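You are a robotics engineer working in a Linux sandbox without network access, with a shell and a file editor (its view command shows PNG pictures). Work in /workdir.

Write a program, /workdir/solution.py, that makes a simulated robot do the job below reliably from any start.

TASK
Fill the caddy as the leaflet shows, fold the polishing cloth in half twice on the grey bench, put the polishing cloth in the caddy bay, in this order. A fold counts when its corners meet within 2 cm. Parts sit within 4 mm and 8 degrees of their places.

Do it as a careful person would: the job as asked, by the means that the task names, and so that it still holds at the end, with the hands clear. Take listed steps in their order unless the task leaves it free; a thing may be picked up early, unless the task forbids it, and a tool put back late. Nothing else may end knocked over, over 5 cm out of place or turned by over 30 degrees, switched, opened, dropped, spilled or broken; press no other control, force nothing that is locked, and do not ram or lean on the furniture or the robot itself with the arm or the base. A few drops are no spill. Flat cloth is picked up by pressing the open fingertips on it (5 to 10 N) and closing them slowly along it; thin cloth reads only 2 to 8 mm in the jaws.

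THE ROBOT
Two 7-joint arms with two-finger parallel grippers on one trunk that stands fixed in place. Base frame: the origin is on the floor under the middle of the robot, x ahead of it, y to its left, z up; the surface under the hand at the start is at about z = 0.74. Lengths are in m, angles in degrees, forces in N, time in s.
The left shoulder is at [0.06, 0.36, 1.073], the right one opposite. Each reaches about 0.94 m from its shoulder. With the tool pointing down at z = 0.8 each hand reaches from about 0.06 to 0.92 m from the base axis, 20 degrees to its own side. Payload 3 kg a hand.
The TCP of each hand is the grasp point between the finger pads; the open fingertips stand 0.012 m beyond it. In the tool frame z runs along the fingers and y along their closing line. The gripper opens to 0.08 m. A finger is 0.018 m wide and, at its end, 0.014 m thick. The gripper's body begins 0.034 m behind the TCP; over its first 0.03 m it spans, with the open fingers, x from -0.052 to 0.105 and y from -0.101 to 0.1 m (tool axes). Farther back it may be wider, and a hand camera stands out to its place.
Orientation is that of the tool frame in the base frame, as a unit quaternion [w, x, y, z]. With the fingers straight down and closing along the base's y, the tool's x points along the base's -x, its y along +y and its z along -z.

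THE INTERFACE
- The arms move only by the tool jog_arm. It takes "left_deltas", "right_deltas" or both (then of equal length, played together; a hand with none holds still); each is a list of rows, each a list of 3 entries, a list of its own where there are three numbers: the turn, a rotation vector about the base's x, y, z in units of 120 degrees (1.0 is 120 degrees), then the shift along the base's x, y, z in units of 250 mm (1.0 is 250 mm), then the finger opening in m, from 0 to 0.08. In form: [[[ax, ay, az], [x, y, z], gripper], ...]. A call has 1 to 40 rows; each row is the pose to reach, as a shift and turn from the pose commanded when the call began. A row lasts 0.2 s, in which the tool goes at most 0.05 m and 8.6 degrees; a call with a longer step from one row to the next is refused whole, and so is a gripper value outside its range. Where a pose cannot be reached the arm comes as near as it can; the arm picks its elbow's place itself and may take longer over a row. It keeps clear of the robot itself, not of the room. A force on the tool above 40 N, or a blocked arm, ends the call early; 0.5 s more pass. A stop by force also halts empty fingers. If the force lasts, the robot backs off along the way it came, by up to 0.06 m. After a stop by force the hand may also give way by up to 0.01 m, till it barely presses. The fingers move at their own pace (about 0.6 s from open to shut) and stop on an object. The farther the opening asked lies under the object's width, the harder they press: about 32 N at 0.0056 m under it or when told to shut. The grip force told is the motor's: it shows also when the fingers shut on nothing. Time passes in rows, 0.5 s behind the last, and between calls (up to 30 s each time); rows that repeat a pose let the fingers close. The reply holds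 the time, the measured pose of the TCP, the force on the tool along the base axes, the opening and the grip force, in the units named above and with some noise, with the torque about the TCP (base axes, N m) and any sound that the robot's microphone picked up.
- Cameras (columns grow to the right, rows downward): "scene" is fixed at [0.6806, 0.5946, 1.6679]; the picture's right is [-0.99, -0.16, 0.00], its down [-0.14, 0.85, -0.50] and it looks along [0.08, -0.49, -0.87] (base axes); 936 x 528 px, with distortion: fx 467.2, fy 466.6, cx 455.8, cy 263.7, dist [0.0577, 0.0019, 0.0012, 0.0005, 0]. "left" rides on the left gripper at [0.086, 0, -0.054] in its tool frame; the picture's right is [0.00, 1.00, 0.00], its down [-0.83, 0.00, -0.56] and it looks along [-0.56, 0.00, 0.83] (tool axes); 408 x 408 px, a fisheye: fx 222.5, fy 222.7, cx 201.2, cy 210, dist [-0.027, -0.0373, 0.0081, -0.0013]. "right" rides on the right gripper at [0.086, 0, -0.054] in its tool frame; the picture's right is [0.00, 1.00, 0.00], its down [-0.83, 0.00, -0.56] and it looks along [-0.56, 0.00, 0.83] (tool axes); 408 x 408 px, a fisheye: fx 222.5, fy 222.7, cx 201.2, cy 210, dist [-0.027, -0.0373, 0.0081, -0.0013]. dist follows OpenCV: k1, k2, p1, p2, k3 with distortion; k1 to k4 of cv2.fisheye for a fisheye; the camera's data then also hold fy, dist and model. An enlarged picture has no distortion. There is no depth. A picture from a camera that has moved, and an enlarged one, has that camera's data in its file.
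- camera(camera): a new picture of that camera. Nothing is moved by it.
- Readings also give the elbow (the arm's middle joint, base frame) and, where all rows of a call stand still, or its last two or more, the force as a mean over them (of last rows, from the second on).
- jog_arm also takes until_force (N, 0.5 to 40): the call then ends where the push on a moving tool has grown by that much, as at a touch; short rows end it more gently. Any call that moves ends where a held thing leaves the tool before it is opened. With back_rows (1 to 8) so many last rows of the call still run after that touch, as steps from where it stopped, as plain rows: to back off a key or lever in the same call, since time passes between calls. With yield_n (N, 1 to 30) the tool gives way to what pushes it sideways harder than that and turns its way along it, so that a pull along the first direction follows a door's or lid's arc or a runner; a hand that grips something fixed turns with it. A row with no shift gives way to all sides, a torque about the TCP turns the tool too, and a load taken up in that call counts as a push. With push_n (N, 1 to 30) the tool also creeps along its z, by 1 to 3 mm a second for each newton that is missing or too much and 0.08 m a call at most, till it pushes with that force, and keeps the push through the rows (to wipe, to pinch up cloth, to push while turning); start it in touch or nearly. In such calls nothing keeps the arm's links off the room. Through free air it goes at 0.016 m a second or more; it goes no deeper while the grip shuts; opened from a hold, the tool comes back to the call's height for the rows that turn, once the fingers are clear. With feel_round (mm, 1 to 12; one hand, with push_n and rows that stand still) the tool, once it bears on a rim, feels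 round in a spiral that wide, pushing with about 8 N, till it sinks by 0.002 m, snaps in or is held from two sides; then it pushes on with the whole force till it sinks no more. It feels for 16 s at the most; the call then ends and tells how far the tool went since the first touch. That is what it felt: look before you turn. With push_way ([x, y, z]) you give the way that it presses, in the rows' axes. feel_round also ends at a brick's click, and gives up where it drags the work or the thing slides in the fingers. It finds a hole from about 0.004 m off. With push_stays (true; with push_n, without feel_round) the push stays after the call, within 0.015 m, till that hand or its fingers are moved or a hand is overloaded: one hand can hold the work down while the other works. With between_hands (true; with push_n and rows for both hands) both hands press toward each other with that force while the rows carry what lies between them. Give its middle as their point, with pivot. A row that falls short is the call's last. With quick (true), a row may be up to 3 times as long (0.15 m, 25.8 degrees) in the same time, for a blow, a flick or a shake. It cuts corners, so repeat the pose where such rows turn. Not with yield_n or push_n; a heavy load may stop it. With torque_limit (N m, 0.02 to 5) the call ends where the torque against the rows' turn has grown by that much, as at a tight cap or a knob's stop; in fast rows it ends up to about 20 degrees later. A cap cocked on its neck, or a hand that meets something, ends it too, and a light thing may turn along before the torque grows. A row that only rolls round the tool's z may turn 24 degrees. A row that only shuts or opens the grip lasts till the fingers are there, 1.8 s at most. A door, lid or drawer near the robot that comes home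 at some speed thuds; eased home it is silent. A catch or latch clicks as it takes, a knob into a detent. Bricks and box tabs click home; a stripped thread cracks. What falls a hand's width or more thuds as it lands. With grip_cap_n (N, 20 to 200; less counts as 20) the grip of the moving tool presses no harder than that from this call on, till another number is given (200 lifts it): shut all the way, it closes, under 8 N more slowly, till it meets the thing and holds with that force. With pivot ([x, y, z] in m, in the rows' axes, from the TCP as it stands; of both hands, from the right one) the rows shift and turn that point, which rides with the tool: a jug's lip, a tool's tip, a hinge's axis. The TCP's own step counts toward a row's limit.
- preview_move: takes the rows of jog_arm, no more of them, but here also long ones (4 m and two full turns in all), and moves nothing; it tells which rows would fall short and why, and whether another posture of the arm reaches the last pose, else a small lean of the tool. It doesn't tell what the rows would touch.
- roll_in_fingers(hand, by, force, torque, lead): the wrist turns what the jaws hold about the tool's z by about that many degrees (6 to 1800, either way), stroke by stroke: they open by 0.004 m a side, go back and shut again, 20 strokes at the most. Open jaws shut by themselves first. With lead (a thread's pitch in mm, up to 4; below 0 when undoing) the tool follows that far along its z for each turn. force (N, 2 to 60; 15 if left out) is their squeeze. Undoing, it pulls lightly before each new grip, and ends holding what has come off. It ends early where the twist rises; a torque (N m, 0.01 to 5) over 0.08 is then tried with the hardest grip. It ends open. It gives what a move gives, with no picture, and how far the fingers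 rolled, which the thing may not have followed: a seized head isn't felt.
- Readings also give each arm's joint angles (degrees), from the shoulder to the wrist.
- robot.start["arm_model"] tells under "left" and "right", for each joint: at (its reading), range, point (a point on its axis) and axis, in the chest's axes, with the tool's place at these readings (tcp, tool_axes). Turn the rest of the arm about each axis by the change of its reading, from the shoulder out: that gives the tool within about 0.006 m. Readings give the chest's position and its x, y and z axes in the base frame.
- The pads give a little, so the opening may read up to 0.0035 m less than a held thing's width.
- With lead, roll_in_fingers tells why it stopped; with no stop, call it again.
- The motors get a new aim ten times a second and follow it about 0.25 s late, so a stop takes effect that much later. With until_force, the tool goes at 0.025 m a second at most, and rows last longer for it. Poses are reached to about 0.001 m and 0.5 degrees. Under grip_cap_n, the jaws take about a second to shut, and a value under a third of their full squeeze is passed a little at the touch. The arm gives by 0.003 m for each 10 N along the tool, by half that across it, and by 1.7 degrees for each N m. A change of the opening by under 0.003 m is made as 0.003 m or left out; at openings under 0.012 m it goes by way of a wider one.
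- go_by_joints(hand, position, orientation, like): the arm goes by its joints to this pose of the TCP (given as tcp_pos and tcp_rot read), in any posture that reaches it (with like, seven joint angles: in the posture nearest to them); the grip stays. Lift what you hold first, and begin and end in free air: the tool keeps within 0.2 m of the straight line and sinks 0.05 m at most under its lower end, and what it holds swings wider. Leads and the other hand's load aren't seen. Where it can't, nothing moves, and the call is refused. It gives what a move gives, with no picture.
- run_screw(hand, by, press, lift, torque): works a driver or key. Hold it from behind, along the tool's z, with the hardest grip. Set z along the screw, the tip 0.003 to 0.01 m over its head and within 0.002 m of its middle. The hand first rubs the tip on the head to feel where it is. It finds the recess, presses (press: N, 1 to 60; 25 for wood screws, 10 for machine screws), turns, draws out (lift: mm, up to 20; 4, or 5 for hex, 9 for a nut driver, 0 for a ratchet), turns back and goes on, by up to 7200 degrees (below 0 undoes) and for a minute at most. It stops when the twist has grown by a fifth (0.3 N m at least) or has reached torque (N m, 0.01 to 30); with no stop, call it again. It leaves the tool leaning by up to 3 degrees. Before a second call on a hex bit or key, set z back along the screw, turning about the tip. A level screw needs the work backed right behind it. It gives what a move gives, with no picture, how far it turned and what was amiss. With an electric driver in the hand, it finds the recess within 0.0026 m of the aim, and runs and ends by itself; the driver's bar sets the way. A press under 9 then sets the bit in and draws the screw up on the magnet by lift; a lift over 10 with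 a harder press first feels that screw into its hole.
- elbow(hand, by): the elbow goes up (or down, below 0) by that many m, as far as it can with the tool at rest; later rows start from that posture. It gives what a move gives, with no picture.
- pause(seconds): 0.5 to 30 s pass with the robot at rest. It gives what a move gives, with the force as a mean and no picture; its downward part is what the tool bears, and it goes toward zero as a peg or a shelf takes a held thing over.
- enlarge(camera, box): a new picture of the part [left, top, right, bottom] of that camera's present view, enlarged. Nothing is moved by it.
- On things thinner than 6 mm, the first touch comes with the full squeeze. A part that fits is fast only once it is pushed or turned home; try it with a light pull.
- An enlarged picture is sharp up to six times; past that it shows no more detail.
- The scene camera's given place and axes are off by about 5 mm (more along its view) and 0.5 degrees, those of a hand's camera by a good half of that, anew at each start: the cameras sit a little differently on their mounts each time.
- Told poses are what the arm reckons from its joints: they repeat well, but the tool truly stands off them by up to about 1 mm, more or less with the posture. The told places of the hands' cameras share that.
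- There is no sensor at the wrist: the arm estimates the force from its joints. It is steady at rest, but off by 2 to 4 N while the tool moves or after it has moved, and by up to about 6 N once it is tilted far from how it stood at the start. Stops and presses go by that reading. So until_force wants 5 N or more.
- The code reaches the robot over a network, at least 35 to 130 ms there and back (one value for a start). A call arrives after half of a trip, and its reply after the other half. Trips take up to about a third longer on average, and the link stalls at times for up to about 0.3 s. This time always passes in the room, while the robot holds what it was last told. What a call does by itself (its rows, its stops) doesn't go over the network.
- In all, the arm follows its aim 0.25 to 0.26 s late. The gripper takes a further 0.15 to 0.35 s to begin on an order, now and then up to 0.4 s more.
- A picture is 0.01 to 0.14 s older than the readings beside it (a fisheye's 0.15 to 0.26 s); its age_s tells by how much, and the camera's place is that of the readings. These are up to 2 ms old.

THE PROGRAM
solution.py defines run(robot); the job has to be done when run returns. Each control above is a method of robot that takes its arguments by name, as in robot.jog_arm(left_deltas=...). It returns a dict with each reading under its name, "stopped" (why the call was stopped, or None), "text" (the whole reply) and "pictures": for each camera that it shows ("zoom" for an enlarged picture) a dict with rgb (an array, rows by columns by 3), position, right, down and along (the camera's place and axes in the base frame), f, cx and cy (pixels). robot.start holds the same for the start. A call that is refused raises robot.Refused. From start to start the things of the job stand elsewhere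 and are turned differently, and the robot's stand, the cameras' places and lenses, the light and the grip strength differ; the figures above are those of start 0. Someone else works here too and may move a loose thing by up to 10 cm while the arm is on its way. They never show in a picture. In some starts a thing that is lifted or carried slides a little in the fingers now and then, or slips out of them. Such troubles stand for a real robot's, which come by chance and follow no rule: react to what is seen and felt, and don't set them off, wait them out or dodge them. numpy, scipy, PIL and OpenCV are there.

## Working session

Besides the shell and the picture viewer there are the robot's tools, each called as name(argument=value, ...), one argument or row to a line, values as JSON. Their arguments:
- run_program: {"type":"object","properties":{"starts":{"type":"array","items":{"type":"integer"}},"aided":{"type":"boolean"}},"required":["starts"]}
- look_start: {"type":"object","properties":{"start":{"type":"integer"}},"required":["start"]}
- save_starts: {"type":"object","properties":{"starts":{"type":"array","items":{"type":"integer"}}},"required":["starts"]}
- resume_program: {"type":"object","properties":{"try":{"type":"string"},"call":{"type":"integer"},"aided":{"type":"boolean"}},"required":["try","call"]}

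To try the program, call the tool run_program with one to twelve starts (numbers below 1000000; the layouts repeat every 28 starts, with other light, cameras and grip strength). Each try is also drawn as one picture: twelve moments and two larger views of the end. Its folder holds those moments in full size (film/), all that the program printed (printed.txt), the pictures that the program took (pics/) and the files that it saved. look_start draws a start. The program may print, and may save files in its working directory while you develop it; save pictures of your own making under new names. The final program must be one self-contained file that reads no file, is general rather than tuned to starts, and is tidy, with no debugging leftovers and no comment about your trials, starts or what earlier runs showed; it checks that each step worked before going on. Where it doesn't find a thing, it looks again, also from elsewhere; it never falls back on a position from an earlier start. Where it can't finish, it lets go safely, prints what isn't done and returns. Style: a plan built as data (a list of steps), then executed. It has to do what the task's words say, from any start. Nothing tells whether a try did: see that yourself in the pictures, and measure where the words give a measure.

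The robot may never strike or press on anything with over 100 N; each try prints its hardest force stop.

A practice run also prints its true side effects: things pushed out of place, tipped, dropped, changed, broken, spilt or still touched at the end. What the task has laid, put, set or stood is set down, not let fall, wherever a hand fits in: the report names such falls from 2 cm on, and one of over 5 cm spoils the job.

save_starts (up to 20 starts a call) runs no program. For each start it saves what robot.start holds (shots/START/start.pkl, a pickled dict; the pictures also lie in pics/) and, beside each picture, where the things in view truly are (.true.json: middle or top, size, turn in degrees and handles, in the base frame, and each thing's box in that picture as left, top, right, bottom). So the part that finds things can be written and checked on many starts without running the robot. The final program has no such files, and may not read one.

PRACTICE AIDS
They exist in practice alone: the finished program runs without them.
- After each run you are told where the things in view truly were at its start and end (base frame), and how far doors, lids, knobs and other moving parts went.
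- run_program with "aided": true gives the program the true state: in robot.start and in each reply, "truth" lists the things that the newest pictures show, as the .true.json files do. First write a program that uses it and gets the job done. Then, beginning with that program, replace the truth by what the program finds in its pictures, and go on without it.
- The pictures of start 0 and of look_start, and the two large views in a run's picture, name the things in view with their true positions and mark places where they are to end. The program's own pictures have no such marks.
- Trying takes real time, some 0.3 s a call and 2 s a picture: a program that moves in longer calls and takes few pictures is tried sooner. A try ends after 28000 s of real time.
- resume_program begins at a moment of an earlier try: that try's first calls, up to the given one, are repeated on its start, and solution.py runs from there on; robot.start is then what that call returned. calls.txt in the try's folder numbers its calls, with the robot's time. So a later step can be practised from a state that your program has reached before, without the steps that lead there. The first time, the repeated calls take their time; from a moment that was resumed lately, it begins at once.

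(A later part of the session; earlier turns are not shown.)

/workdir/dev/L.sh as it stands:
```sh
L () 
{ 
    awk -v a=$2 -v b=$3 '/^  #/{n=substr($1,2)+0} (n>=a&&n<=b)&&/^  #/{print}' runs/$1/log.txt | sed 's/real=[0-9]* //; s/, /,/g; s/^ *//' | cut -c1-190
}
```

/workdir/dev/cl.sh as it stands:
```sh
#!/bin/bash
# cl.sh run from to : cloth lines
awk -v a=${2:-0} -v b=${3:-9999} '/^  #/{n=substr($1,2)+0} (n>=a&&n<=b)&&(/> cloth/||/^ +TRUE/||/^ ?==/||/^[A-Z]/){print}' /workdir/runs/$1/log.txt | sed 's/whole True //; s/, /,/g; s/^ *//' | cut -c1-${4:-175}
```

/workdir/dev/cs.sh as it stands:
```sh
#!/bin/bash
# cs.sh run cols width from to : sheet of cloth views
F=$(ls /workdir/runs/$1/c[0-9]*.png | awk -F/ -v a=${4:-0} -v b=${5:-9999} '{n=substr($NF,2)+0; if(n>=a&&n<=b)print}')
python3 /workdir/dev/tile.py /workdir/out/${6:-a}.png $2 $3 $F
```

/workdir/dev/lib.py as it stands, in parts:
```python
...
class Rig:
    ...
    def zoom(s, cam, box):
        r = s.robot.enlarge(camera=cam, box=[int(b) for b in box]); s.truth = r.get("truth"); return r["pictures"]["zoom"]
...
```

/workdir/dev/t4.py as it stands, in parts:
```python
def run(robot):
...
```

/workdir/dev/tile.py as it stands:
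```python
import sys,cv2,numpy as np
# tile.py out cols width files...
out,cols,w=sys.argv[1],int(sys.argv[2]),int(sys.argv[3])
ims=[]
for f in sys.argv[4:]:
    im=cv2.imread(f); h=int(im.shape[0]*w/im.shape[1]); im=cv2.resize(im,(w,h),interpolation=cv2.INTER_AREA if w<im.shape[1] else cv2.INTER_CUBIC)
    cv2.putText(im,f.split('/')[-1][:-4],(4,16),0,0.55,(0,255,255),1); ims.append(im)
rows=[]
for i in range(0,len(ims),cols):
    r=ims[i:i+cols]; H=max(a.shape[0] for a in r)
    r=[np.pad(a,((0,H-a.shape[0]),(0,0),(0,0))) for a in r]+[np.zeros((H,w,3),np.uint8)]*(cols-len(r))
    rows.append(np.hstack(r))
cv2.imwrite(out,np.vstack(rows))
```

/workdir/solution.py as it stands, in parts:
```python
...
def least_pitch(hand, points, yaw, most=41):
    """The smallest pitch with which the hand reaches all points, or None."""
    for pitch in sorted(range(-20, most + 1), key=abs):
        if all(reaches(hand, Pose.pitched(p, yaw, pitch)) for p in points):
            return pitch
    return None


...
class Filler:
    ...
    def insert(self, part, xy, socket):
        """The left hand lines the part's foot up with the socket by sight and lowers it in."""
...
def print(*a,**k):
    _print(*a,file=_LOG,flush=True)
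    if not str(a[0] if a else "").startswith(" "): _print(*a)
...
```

```bash
cd /workdir; ls runs/046_start15/pics | tr '\n' ' ' | cut -c1-900; echo; awk '/^  #/{n=substr($1,2)+0} (n>=84&&n<=92){print}' runs/046_start13/log.txt | sed 's/real=[0-9]* //; s/, /,/g; s/^ *//' | cut -c1-420; grep -h -A0 "find_foot" runs/046_start*/log.txt | sed 's/, /,/g' | cut -c1-150
```

```text
000_left.json 000_left.png 000_right.json 000_right.png 000_scene.json 000_scene.png 003_right.json 003_right.png 006_right.json 006_right.png 008_right.json 008_right.png 012_right.json 012_right.png 014_right.json 014_right.png 018_right.json 018_right.png 026_left.json 026_left.png 028_left.json 028_left.png 032_left.json 032_left.png 034_left.json 034_left.png 038_left.json 038_left.png 045_right.json 045_right.png 047_left.json 047_left.png 051_right.json 051_right.png 066_left.json 066_left.png 069_left.json 069_left.png 076_zoom.json 076_zoom.png 085_right.json 085_right.png 087_right.json 087_right.png 102_left.json 102_left.png 104_left.json 104_left.png 111_zoom.json 111_zoom.png 118_right.json 118_right.png 121_right.json 121_right.png 135_left.json 135_left.png 137_left.json 137_left.png 144_zoom.json 144_zoom.png 150_left.json 150_left.png 154_right.json 154_right.png 160_le

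#84 t=131.7 n=8  r [0.6871,-0.2492,0.944] F[-0.6,0.3,2.0] w0.0796 ey-0.37 
#85 camera {'camera': 'right'}
#86 t=134.2 n=7  r [0.5614,-0.1804,0.9865] F[1.7,0.4,-0.9] w0.0796 ey-0.33 
#87 camera {'camera': 'right'}
> find_part dusting brush  -> {'foot': '[0.5223,-0.259,0.74]','axis': '[0.0,0.0,1.0]'} TRUE [0.524,-0.257,0.781] tilt 0 z [0.74,0.823]
#88 t=136.7 n=6  r [0.5253,-0.1322,0.9864] F[2.0,-0.5,0.5] w0.0796 ey-0.32 
#89 t=139.1 n=9  r [0.4893,-0.0848,0.9861] F[1.9,-0.5,0.6] w0.0796 ey-0.32 
#90 camera {'camera': 'right'}
> find_part swab tube  -> {'foot': '[0.5088,0.0031,0.74]','axis': '[0.0,0.0,1.0]'} TRUE [0.51,0.004,0.776] tilt 0 z [0.74,0.812]
> find_part dusting brush  -> {'foot': '[0.5252,-0.2598,0.74]','axis': '[0.0,0.0,1.0]'} TRUE [0.524,-0.257,0.781] tilt 0 z [0.74,0.823]
#91 t=143.1 n=12  l [0.5157,0.0818,0.9098] F[1.5,1.6,2.2] w0.0568 ey0.35 stopped in row 9 (right hand): the force on the tool passed its limit at 40 N (the readings are from after the left hand out of reach,approached as far as the arm can: row 9 (row 9: the arm would meet the other arm; short by 0.012 m and 1.0 degrees) stops so far: 1,the hardest at 40 N
SETBACK stopped in row 9 (right hand): the force on the tool passed its limit at 40 N (the readings are from after the stop); the commanded pose is now the measured one
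#92 camera {'camera': 'left'}
   > find_foot pocket spray [0.8379,0.4386,0.8038] -> [0.8333,0.4394,0.8038] TRUE [0.837,0.438,0.844] tilt 0 z [0.795,0.893]
--
   > find_foot pocket spray [0.84,0.4407,0.8115] -> [0.8393,0.4406,0.8115] TRUE [0.842,0.439,0.853] tilt 1 z [0.804,0.903]
--
   > find_foot swab tube [0.8402,0.3687,0.8043] -> [0.8418,0.3687,0.8043] TRUE [0.839,0.368,0.84] tilt 1 z [0.804,0.877]
--
   > find_foot dusting brush [0.8424,0.3049,0.8043] -> [0.8434,0.3059,0.8043] TRUE [0.841,0.304,0.845] tilt 0 z [0.803,0.886]
--
   > find_foot pocket spray [0.8379,0.2228,0.8041] -> [0.8381,0.2234,0.8041] TRUE [0.837,0.222,0.853] tilt 0 z [0.804,0.902]
--
   > find_foot swab tube [0.7685,0.217,0.8036] -> [0.7698,0.2163,0.8036] TRUE [0.767,0.217,0.839] tilt 0 z [0.803,0.876]
--
   > find_foot dusting brush [0.7048,0.211,0.8035] -> [0.7061,0.2117,0.8035] TRUE [0.703,0.211,0.845] tilt 0 z [0.803,0.886]
--
   > find_foot pocket spray [0.8044,0.3601,0.804] -> [0.805,0.3604,0.804] TRUE [0.803,0.36,0.853] tilt 0 z [0.804,0.902]
--
   > find_foot swab tube [0.873,0.3466,0.8044] -> [0.8754,0.3458,0.8044] TRUE [0.873,0.346,0.84] tilt 1 z [0.804,0.877]
--
   > find_foot dusting brush [0.9361,0.3349,0.8047] -> [0.9405,0.3224,0.8047] TRUE [0.934,0.335,0.846] tilt 0 z [0.805,0.888]
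--
   > find_foot pocket spray [0.6338,0.4272,0.8038] -> [0.6344,0.4282,0.8038] TRUE [0.633,0.428,0.853] tilt 0 z [0.804,0.902]
--
   > find_foot swab tube [0.6351,0.3566,0.8041] -> [0.6372,0.3571,0.8041] TRUE [0.635,0.357,0.84] tilt 0 z [0.804,0.876]
--
   > find_foot swab tube [0.6373,0.3575,0.8028] -> [0.6381,0.3575,0.8028] TRUE [0.635,0.357,0.839] tilt 1 z [0.803,0.875]
--
   > find_foot dusting brush [0.6359,0.2931,0.8045] -> [0.6373,0.2944,0.8045] TRUE [0.635,0.294,0.846] tilt 0 z [0.804,0.887]
--
   > find_foot pocket spray [0.5268,0.3468,0.8047] -> [0.5275,0.3473,0.8047] TRUE [0.525,0.346,0.854] tilt 0 z [0.804,0.903]
--
   > find_foot swab tube [0.5961,0.3521,0.8042] -> [0.5988,0.3516,0.8042] TRUE [0.595,0.351,0.84] tilt 1 z [0.804,0.877]
--
   > find_foot swab tube [0.5964,0.3519,0.8035] -> [0.5958,0.3523,0.8035] TRUE [0.593,0.352,0.84] tilt 1 z [0.803,0.876]
--
   > find_foot dusting brush [0.6602,0.3567,0.8041] -> [0.662,0.3573,0.8041] TRUE [0.659,0.356,0.846] tilt 0 z [0.804,0.887]
--
   > find_foot pocket spray [0.6822,0.3138,0.8042] -> [0.6834,0.3144,0.8042] TRUE [0.682,0.314,0.853] tilt 0 z [0.804,0.902]
--
   > find_foot swab tube [0.6852,0.3845,0.804] -> [0.6875,0.384,0.804] TRUE [0.685,0.384,0.84] tilt 1 z [0.804,0.877]
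--
   > find_foot swab tube [0.6856,0.3837,0.8032] -> [0.6862,0.3838,0.8032] TRUE [0.684,0.384,0.839] tilt 1 z [0.803,0.876]
--
   > find_foot swab tube [0.6854,0.3843,0.8042] -> [0.6848,0.3843,0.8042] TRUE [0.682,0.384,0.84] tilt 1 z [0.804,0.877]
--
   > find_foot dusting brush [0.688,0.4476,0.8037] -> [0.6875,0.4485,0.8037] TRUE [0.686,0.447,0.845] tilt 0 z [0.804,0.887]
```

```bash
cd /workdir; python3 dev/tile.py out/a.png 3 500 runs/046_start15/pics/076_zoom.png runs/046_start15/pics/111_zoom.png runs/046_start15/pics/144_zoom.png; cat dev/pics.py
```

```text
import sys,json,glob,pickle; sys.path.insert(0,'/workdir')
from solution import *
CAM=np.array([[0, 1, 0], [-0.827, 0, -0.562], [-0.562, 0, 0.827]])
def load(f,mount=np.zeros(6),tool=None):
    f=f[:-4] if f.endswith('.png') else f
    d={k:(np.array(v) if isinstance(v,list) else v) for k,v in json.load(open(f+'.json')).items()}
    d['rgb']=cv2.imread(f+'.png')[:,:,::-1].copy()
    if tool is None: tool=np.array([d['right'],d['down'],d['along']]).T@CAM
    return Picture(d,tool,mount)
```

View /workdir/out/a.png

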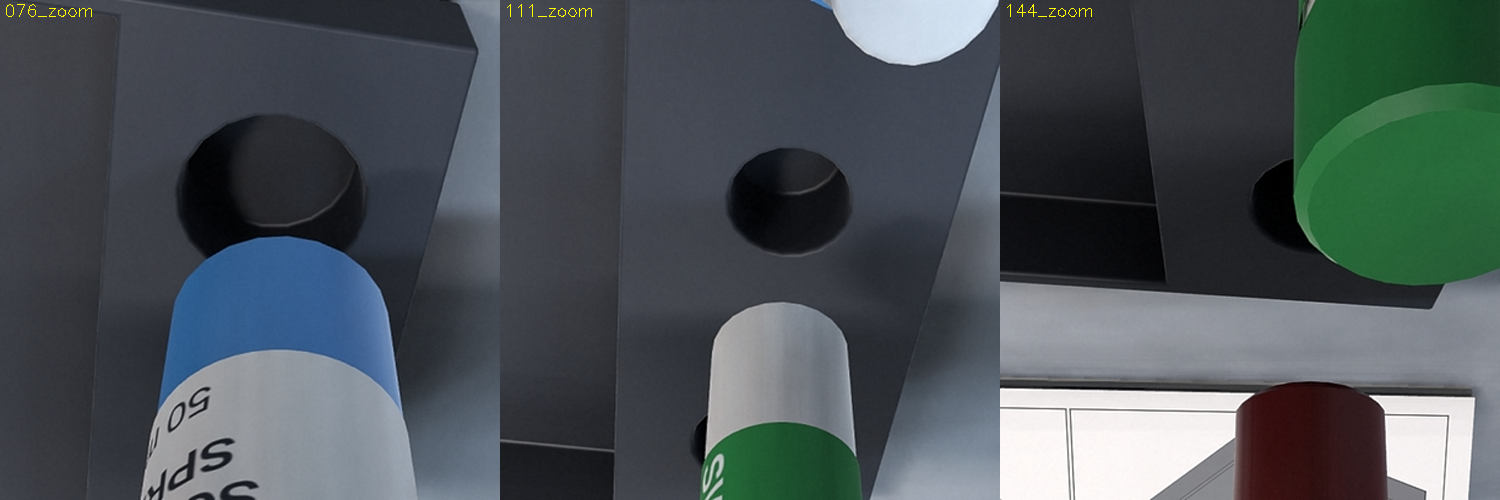

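```bash
cd /workdir; ls runs/046_start15/film; python3 -c "
import cv2,numpy as np,glob
a=cv2.imread('shots/0/pics/000_scene.png') if glob.glob('shots/0/pics/000_scene.png') else cv2.imread('start0/pics/000_scene.png')
c1=cv2.resize(a[0:130,550:690],None,fx=5,fy=5,interpolation=cv2.INTER_CUBIC)
c2=cv2.resize(a[225:355,500:640],None,fx=5,fy=5,interpolation=cv2.INTER_CUBIC)
cv2.imwrite('out/a.png',np.clip(np.hstack([c1,c2])*1.4,0,255))
"; cat > dev/q.py <<'E'
import sys; sys.path.insert(0,'/workdir')
from solution import *
for x in (0.80,0.84,0.873,0.90,0.937):
  print(x,[least_pitch('left',[[x,0.335,z]],0,60) for z in (0.798,0.816,0.826,0.86,0.9)],[least_pitch('left',[[x,0.335,0.82]],d,70) for d in (20,30,40)])
E
cd /tmp && python3 /workdir/dev/q.py
```

```text
00_0s.png
01_28s.png
02_52s.png
03_91s.png
04_118s.png
05_149s.png
06_187s.png
07_234s.png
08_292s.png
09_408s.png
10_507s.png
11_601s.png
0.8 [0, 0, 0, 0, 0] [0, 0, 0]
0.84 [0, 0, 0, 0, 0] [0, 0, 0]
0.873 [9, 9, 8, 8, 8] [9, 10, 11]
0.9 [19, 18, 17, 16, 16] [19, 21, 25]
0.937 [39, 36, 34, 32, 30] [39, 45, None][ WARN:0@0.120] global loadsave.cpp:1063 imwrite_ Unsupported depth image for selected encoder is fallbacked to CV_8U.
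```

View /workdir/out/a.png

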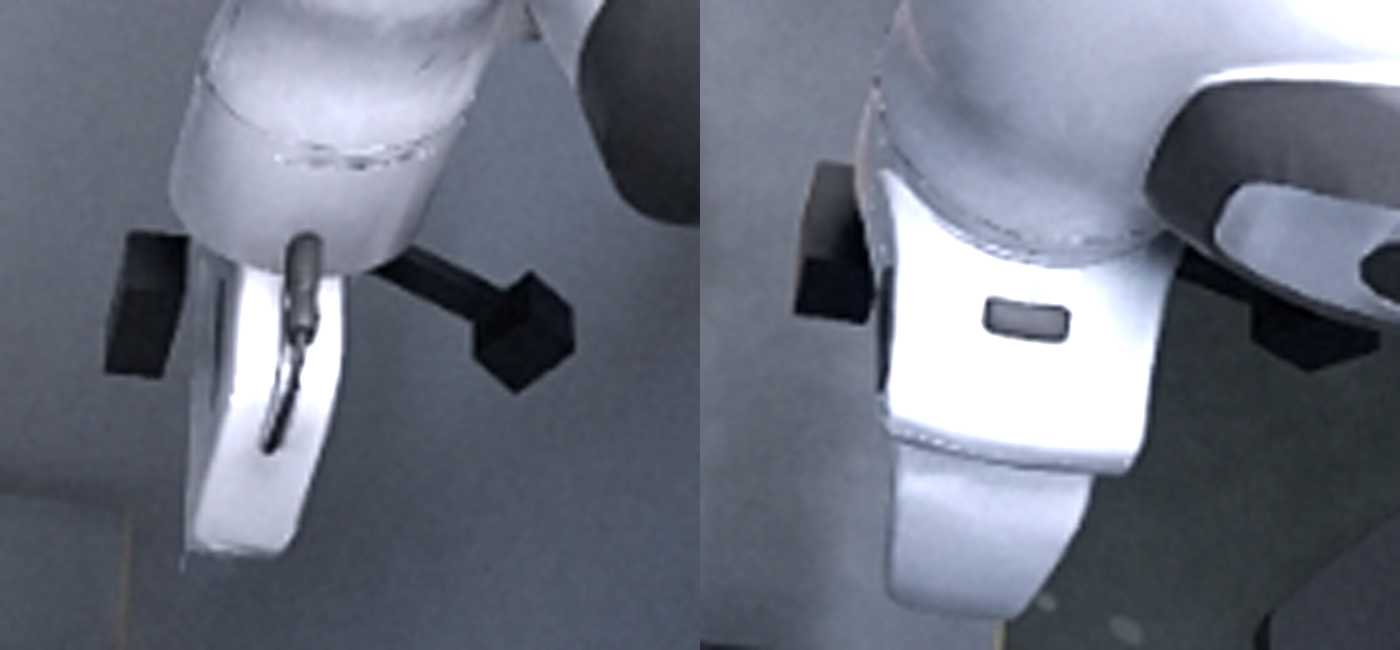

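```bash
cd /workdir; python3 - <<'E'
import re,glob
for f in sorted(glob.glob('runs/046_*/log.txt')):
    L=open(f).read().split('\n'); n=0
    for i,l in enumerate(L):
        m=re.search(r'> cloth (c\d+) whole True area ([\d.]+) tips .* sides (\[.*?\]) flaw (\[.*?\]) skew (-?\d+)',l)
        if m and float(m[2])>0.076:
            t=re.search(r'top ([\d.]+) sides (\[.*?\]) diag (\d+),(\d+)',L[i+1]); n+=1
            if n<7: print(f[14:16].strip('/'),m[1],m[2],m[3].replace(' ',''),m[4].replace(' ',''),m[5],'| T',t[1],t[2].replace(' ',''),abs(int(t[3])-int(t[4])))
E
```

```text
0 c174 0.0859 [289,281,302,286] [0.5,0.7,0.8,0.9] 20 | T 0.75 [287,281,293,286] 21
0 c185 0.0825 [284,280,297,286] [0.5,0.6,0.9,0.9] -25 | T 0.749 [283,280,289,286] 26
0 c196 0.0852 [289,291,302,288] [0.6,0.5,1.1,0.8] 25 | T 0.749 [288,289,292,288] 22
0 c207 0.0832 [290,284,297,285] [0.5,0.5,0.9,0.9] -22 | T 0.749 [288,284,288,284] 22
0 c218 0.0853 [291,290,303,288] [0.6,0.6,1.1,0.8] 25 | T 0.749 [288,289,293,288] 22
0 c237 0.0880 [290,292,300,289] [0.8,0.9,1.1,0.7] 11 | T 0.747 [292,291,293,289] 10
13 c177 0.0868 [286,290,294,287] [0.5,0.7,0.9,0.7] 21 | T 0.752 [284,286,291,287] 23
13 c188 0.0833 [286,289,292,284] [0.4,0.7,0.9,0.9] -27 | T 0.75 [284,283,289,283] 22
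13 c199 0.0849 [292,294,297,286] [0.6,0.6,0.6,0.8] 29 | T 0.75 [288,289,292,286] 30
13 c210 0.0835 [287,290,295,285] [0.5,0.6,0.8,0.9] -23 | T 0.75 [284,285,291,285] 21
13 c221 0.0858 [294,297,299,289] [0.5,0.6,0.6,0.9] 27 | T 0.75 [292,289,293,289] 25
13 c232 0.0830 [286,290,296,286] [0.5,0.5,0.7,0.9] -23 | T 0.75 [284,285,291,284] 24
15 c190 0.0874 [289,285,303,290] [0.5,0.6,0.8,0.9] 11 | T 0.75 [288,283,293,288] 15
15 c209 0.0889 [289,292,302,290] [0.7,0.8,0.8,1.1] 4 | T 0.747 [291,291,294,289] 6
15 c228 0.0883 [289,288,304,287] [0.5,1.0,0.7,0.8] 3 | T 0.751 [291,286,296,286] 5
15 c298 0.0862 [294,286,292,292] [0.6,0.6,1.8,1.4] -14 | T 0.753 [291,292,282,275] 18
15 c309 0.0843 [288,293,293,287] [0.5,0.5,1.8,1.4] 26 | T 0.751 [286,287,287,280] 22
15 c320 0.0876 [294,298,296,294] [0.5,0.6,1.6,1.0] 3 | T 0.749 [290,292,294,282] 1
17 c164 0.0859 [286,281,298,286] [0.5,0.7,1.3,0.9] 17 | T 0.753 [285,285,287,285] 24
17 c175 0.0838 [287,280,296,285] [0.6,0.6,1.3,0.9] -25 | T 0.751 [285,283,287,284] 17
17 c187 0.0843 [287,286,297,286] [0.5,0.7,1.0,0.8] 24 | T 0.751 [286,288,289,285] 29
17 c198 0.0837 [287,279,295,287] [0.4,0.6,1.2,0.9] -26 | T 0.75 [285,282,287,288] 19
17 c209 0.0837 [288,286,298,285] [0.5,0.6,0.9,0.8] 27 | T 0.751 [285,288,289,285] 30
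17 c221 0.0835 [287,283,295,286] [0.5,0.6,0.9,0.8] -25 | T 0.75 [285,284,287,286] 19
22 c162 0.0861 [288,286,300,290] [0.5,0.6,0.9,0.9] 21 | T 0.756 [286,280,288,289] 20
22 c173 0.0830 [288,283,297,288] [0.6,0.7,0.8,0.8] -26 | T 0.751 [284,280,288,286] 25
22 c184 0.0846 [292,289,300,289] [0.4,0.6,1.0,0.9] 28 | T 0.75 [289,287,290,288] 29
22 c195 0.0833 [287,283,299,289] [0.4,0.6,0.8,0.9] -28 | T 0.749 [284,282,291,287] 25
22 c206 0.0853 [291,292,301,289] [0.7,0.6,0.9,0.8] 25 | T 0.749 [288,291,293,287] 25
22 c217 0.0833 [288,283,299,290] [0.5,0.6,0.8,1.0] -29 | T 0.749 [284,281,290,288] 26
4 c165 0.0864 [287,284,303,286] [0.5,0.7,0.8,0.9] 20 | T 0.754 [286,282,290,282] 24
4 c184 0.0851 [292,290,305,262] [0.5,0.8,1.0,0.9] 5 | T 0.756 [291,290,294,260] 3
4 c203 0.0884 [295,291,306,286] [0.5,0.8,1.0,1.0] 10 | T 0.749 [293,290,295,284] 10
```

```bash
cd /workdir; python3 - <<'E'
import cv2,glob,numpy as np
R=[]
for f in glob.glob('runs/046_*/pics/*zoom.png'):
    a=cv2.imread(f); R.append(((a[...,2]>=250).mean(),f))
R.sort(reverse=True); print(len(R),[(round(r,2),f[14:]) for r,f in R[:8]], [round(r,2) for r,f in R[::20]])
import subprocess
subprocess.run(['python3','dev/tile.py','out/a.png','4','380']+[f for r,f in R[:4]])
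E
dev/cl.sh 046_start15 139 192 150
```

```text
211 [(np.float64(0.07), '4/pics/252_zoom.png'), (np.float64(0.07), '4/pics/255_zoom.png'), (np.float64(0.06), '4/pics/258_zoom.png'), (np.float64(0.06), '15/pics/144_zoom.png'), (np.float64(0.04), '4/pics/302_zoom.png'), (np.float64(0.04), '13/pics/519_zoom.png'), (np.float64(0.03), '15/pics/282_zoom.png'), (np.float64(0.03), '15/pics/279_zoom.png')] [np.float64(0.07), np.float64(0.0), np.float64(0.0), np.float64(0.0), np.float64(0.0), np.float64(0.0), np.float64(0.0), np.float64(0.0), np.float64(0.0), np.float64(0.0), np.float64(0.0)]
UNFINISHED the dusting brush lies on its side
== spread at call 139 real 307
> cloth c141 area 0.0246 tips [[694,129],[687,-77],[779,-61],[855,73]] sides [206,93,155,170] flaw [1.1,1.1,4.1,0.9] skew -18
TRUE [[771,109,741],[704,51,741],[688,-74,741],[853,71,741]] top 0.794 sides [89,126,220,90] diag 201,150 fold1 126 worst 220
== peel at call 141 real 312
== draw_in at call 141 real 312
> cloth c152 area 0.0256 tips [[566,71],[600,-140],[646,-130],[741,40]] sides [214,47,195,178] flaw [1.2,1.0,3.4,0.7] skew -14
TRUE [[648,60,741],[588,-6,741],[600,-138,741],[739,39,741]] top 0.786 sides [89,133,225,93] diag 204,158 fold1 133 worst 225
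== peel at call 152 real 346
== take_next_corner at call 161 real 375
> cloth c163 whole False area 0.0423 tips [[788,176],[577,-37],[692,-135],[836,176]] sides [300,151,344,49] flaw [3.3,1.8,0.6,1.8] skew -10
TRUE [[667,60,741],[593,9,741],[692,-134,741],[727,96,869]] top 0.882 sides [90,174,266,146] diag 196,205 fold1 174 worst 266
== take_next_corner at call 164 real 391
> cloth c166 whole False area 0.0414 tips [[787,206],[582,6],[740,-95],[853,206]] sides [287,188,322,66] flaw [3.3,2.0,0.6,2.0] skew -32
TRUE [[695,75,741],[611,45,741],[740,-94,741],[727,125,888]] top 0.902 sides [89,190,264,159] diag 175,204 fold1 190 worst 264
== take_next_corner at call 167 real 405
> cloth c169 whole False area 0.0320 tips [[662,203],[586,4],[727,-67],[753,211]] sides [213,158,280,91] flaw [2.5,2.8,3.7,2.2] skew 11
TRUE [[695,74,741],[611,45,741],[707,-75,749],[620,130,869]] top 0.882 sides [89,154,253,159] diag 150,154 fold1 159 worst 253
== take_next_corner at call 170 real 425
> cloth c172 whole False area 0.0365 tips [[643,50],[747,-95],[927,211],[927,211]] sides [178,355,0,327] flaw [2.3,0.6,1.4,1.4] skew -29
TRUE [[760,79,741],[677,99,741],[747,-94,741],[836,130,868]] top 0.882 sides [85,205,272,157] diag 173,206 fold1 205 worst 272
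== lay_away at call 180 real 489
> cloth c190 area 0.0874 tips [[593,88],[589,-201],[873,-223],[884,80]] sides [289,285,303,290] flaw [0.5,0.6,0.8,0.9] skew 11
TRUE [[594,88,741],[590,-200,742],[872,-220,741],[882,73,741]] top 0.75 sides [288,283,293,288] diag 415,400 fold1 288 worst 415
== relay at call 190 real 526
```

View /workdir/out/a.png

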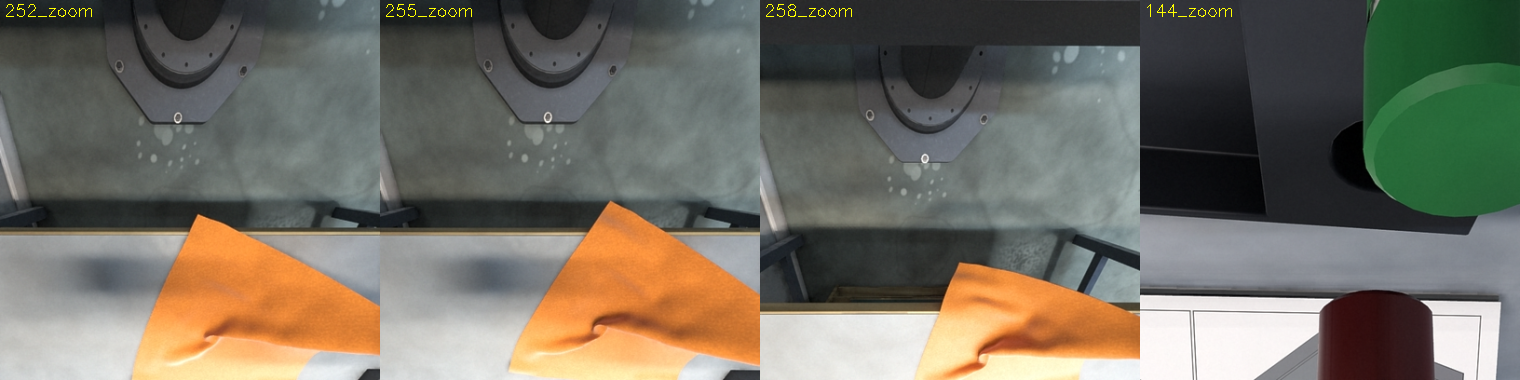

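```bash
cd /workdir; dev/cs.sh 046_start15 5 380 152 172; source dev/L.sh; L 046_start15 158 173 | cut -c1-120
```

```text
#158 t=258.2 n=5 {'push_n': 7} l [0.725,0.0234,0.7533] F[-0.2,0.8,6.1] w0.0398 ey0.24  stops so far: 1,the hardest at 41
#159 t=259.8 n=2 {'push_n': 7,'grip_cap_n': 60} l [0.7254,0.0231,0.7534] F[-1.6,0.2,6.2] w0.0025 ey0.24  stops so far: 1
#160 t=261.5 n=5  l [0.7239,0.0232,0.7752] F[-1.3,-1.2,-1.2] w0.0023 ey0.25  stops so far: 1,the hardest at 41 N
#161 t=263.1 n=5  l [0.7239,0.0789,0.8802] F[-0.1,-0.1,-1.0] w0.0023 ey0.28  stops so far: 1,the hardest at 41 N
#162 t=265.6 n=9  r [0.6896,-0.1716,0.9466] F[-0.3,0.6,-0.1] w0.0796 ey-0.34  stops so far: 1,the hardest at 41 N
#163 enlarge {'camera': 'right','box': [104,29,331,256]}
#164 t=267.3 n=2  l [0.7235,0.1079,0.8999] F[-0.5,-0.2,-1.0] w0.0023 ey0.29  stops so far: 1,the hardest at 41 N
#165 t=268.7 n=4  r [0.6891,-0.1416,0.9465] F[0.0,-0.6,-0.1] w0.0796 ey-0.33  stops so far: 1,the hardest at 41 N
#166 enlarge {'camera': 'right','box': [104,29,331,256]}
#167 t=271.1 n=5  l [0.6171,0.114,0.8808] F[-0.7,-1.4,-0.4] w0.0023 ey0.31  stops so far: 1,the hardest at 41 N
#168 t=272.9 n=6  r [0.5821,-0.1369,0.9465] F[0.2,0.9,0.6] w0.0796 ey-0.33  stops so far: 1,the hardest at 41 N
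#169 enlarge {'camera': 'right','box': [104,29,331,256]}
#170 t=276.1 n=9  l [0.8309,0.1129,0.8804] F[-0.6,-0.1,0.4] w0.0025 ey0.28  stops so far: 1,the hardest at 41 N
#171 t=278.5 n=9  r [0.7962,-0.1366,0.9469] F[-0.2,-0.8,0.7] w0.0796 ey-0.30  stops so far: 1,the hardest at 41 N
#172 enlarge {'camera': 'right','box': [104,29,331,256]}
#173 t=281.9 n=10  r [0.7523,-0.0701,0.8338] F[-0.7,0.0,0.4] w0.0394 ey-0.30  stops so far: 1,the hardest at 41 N
```

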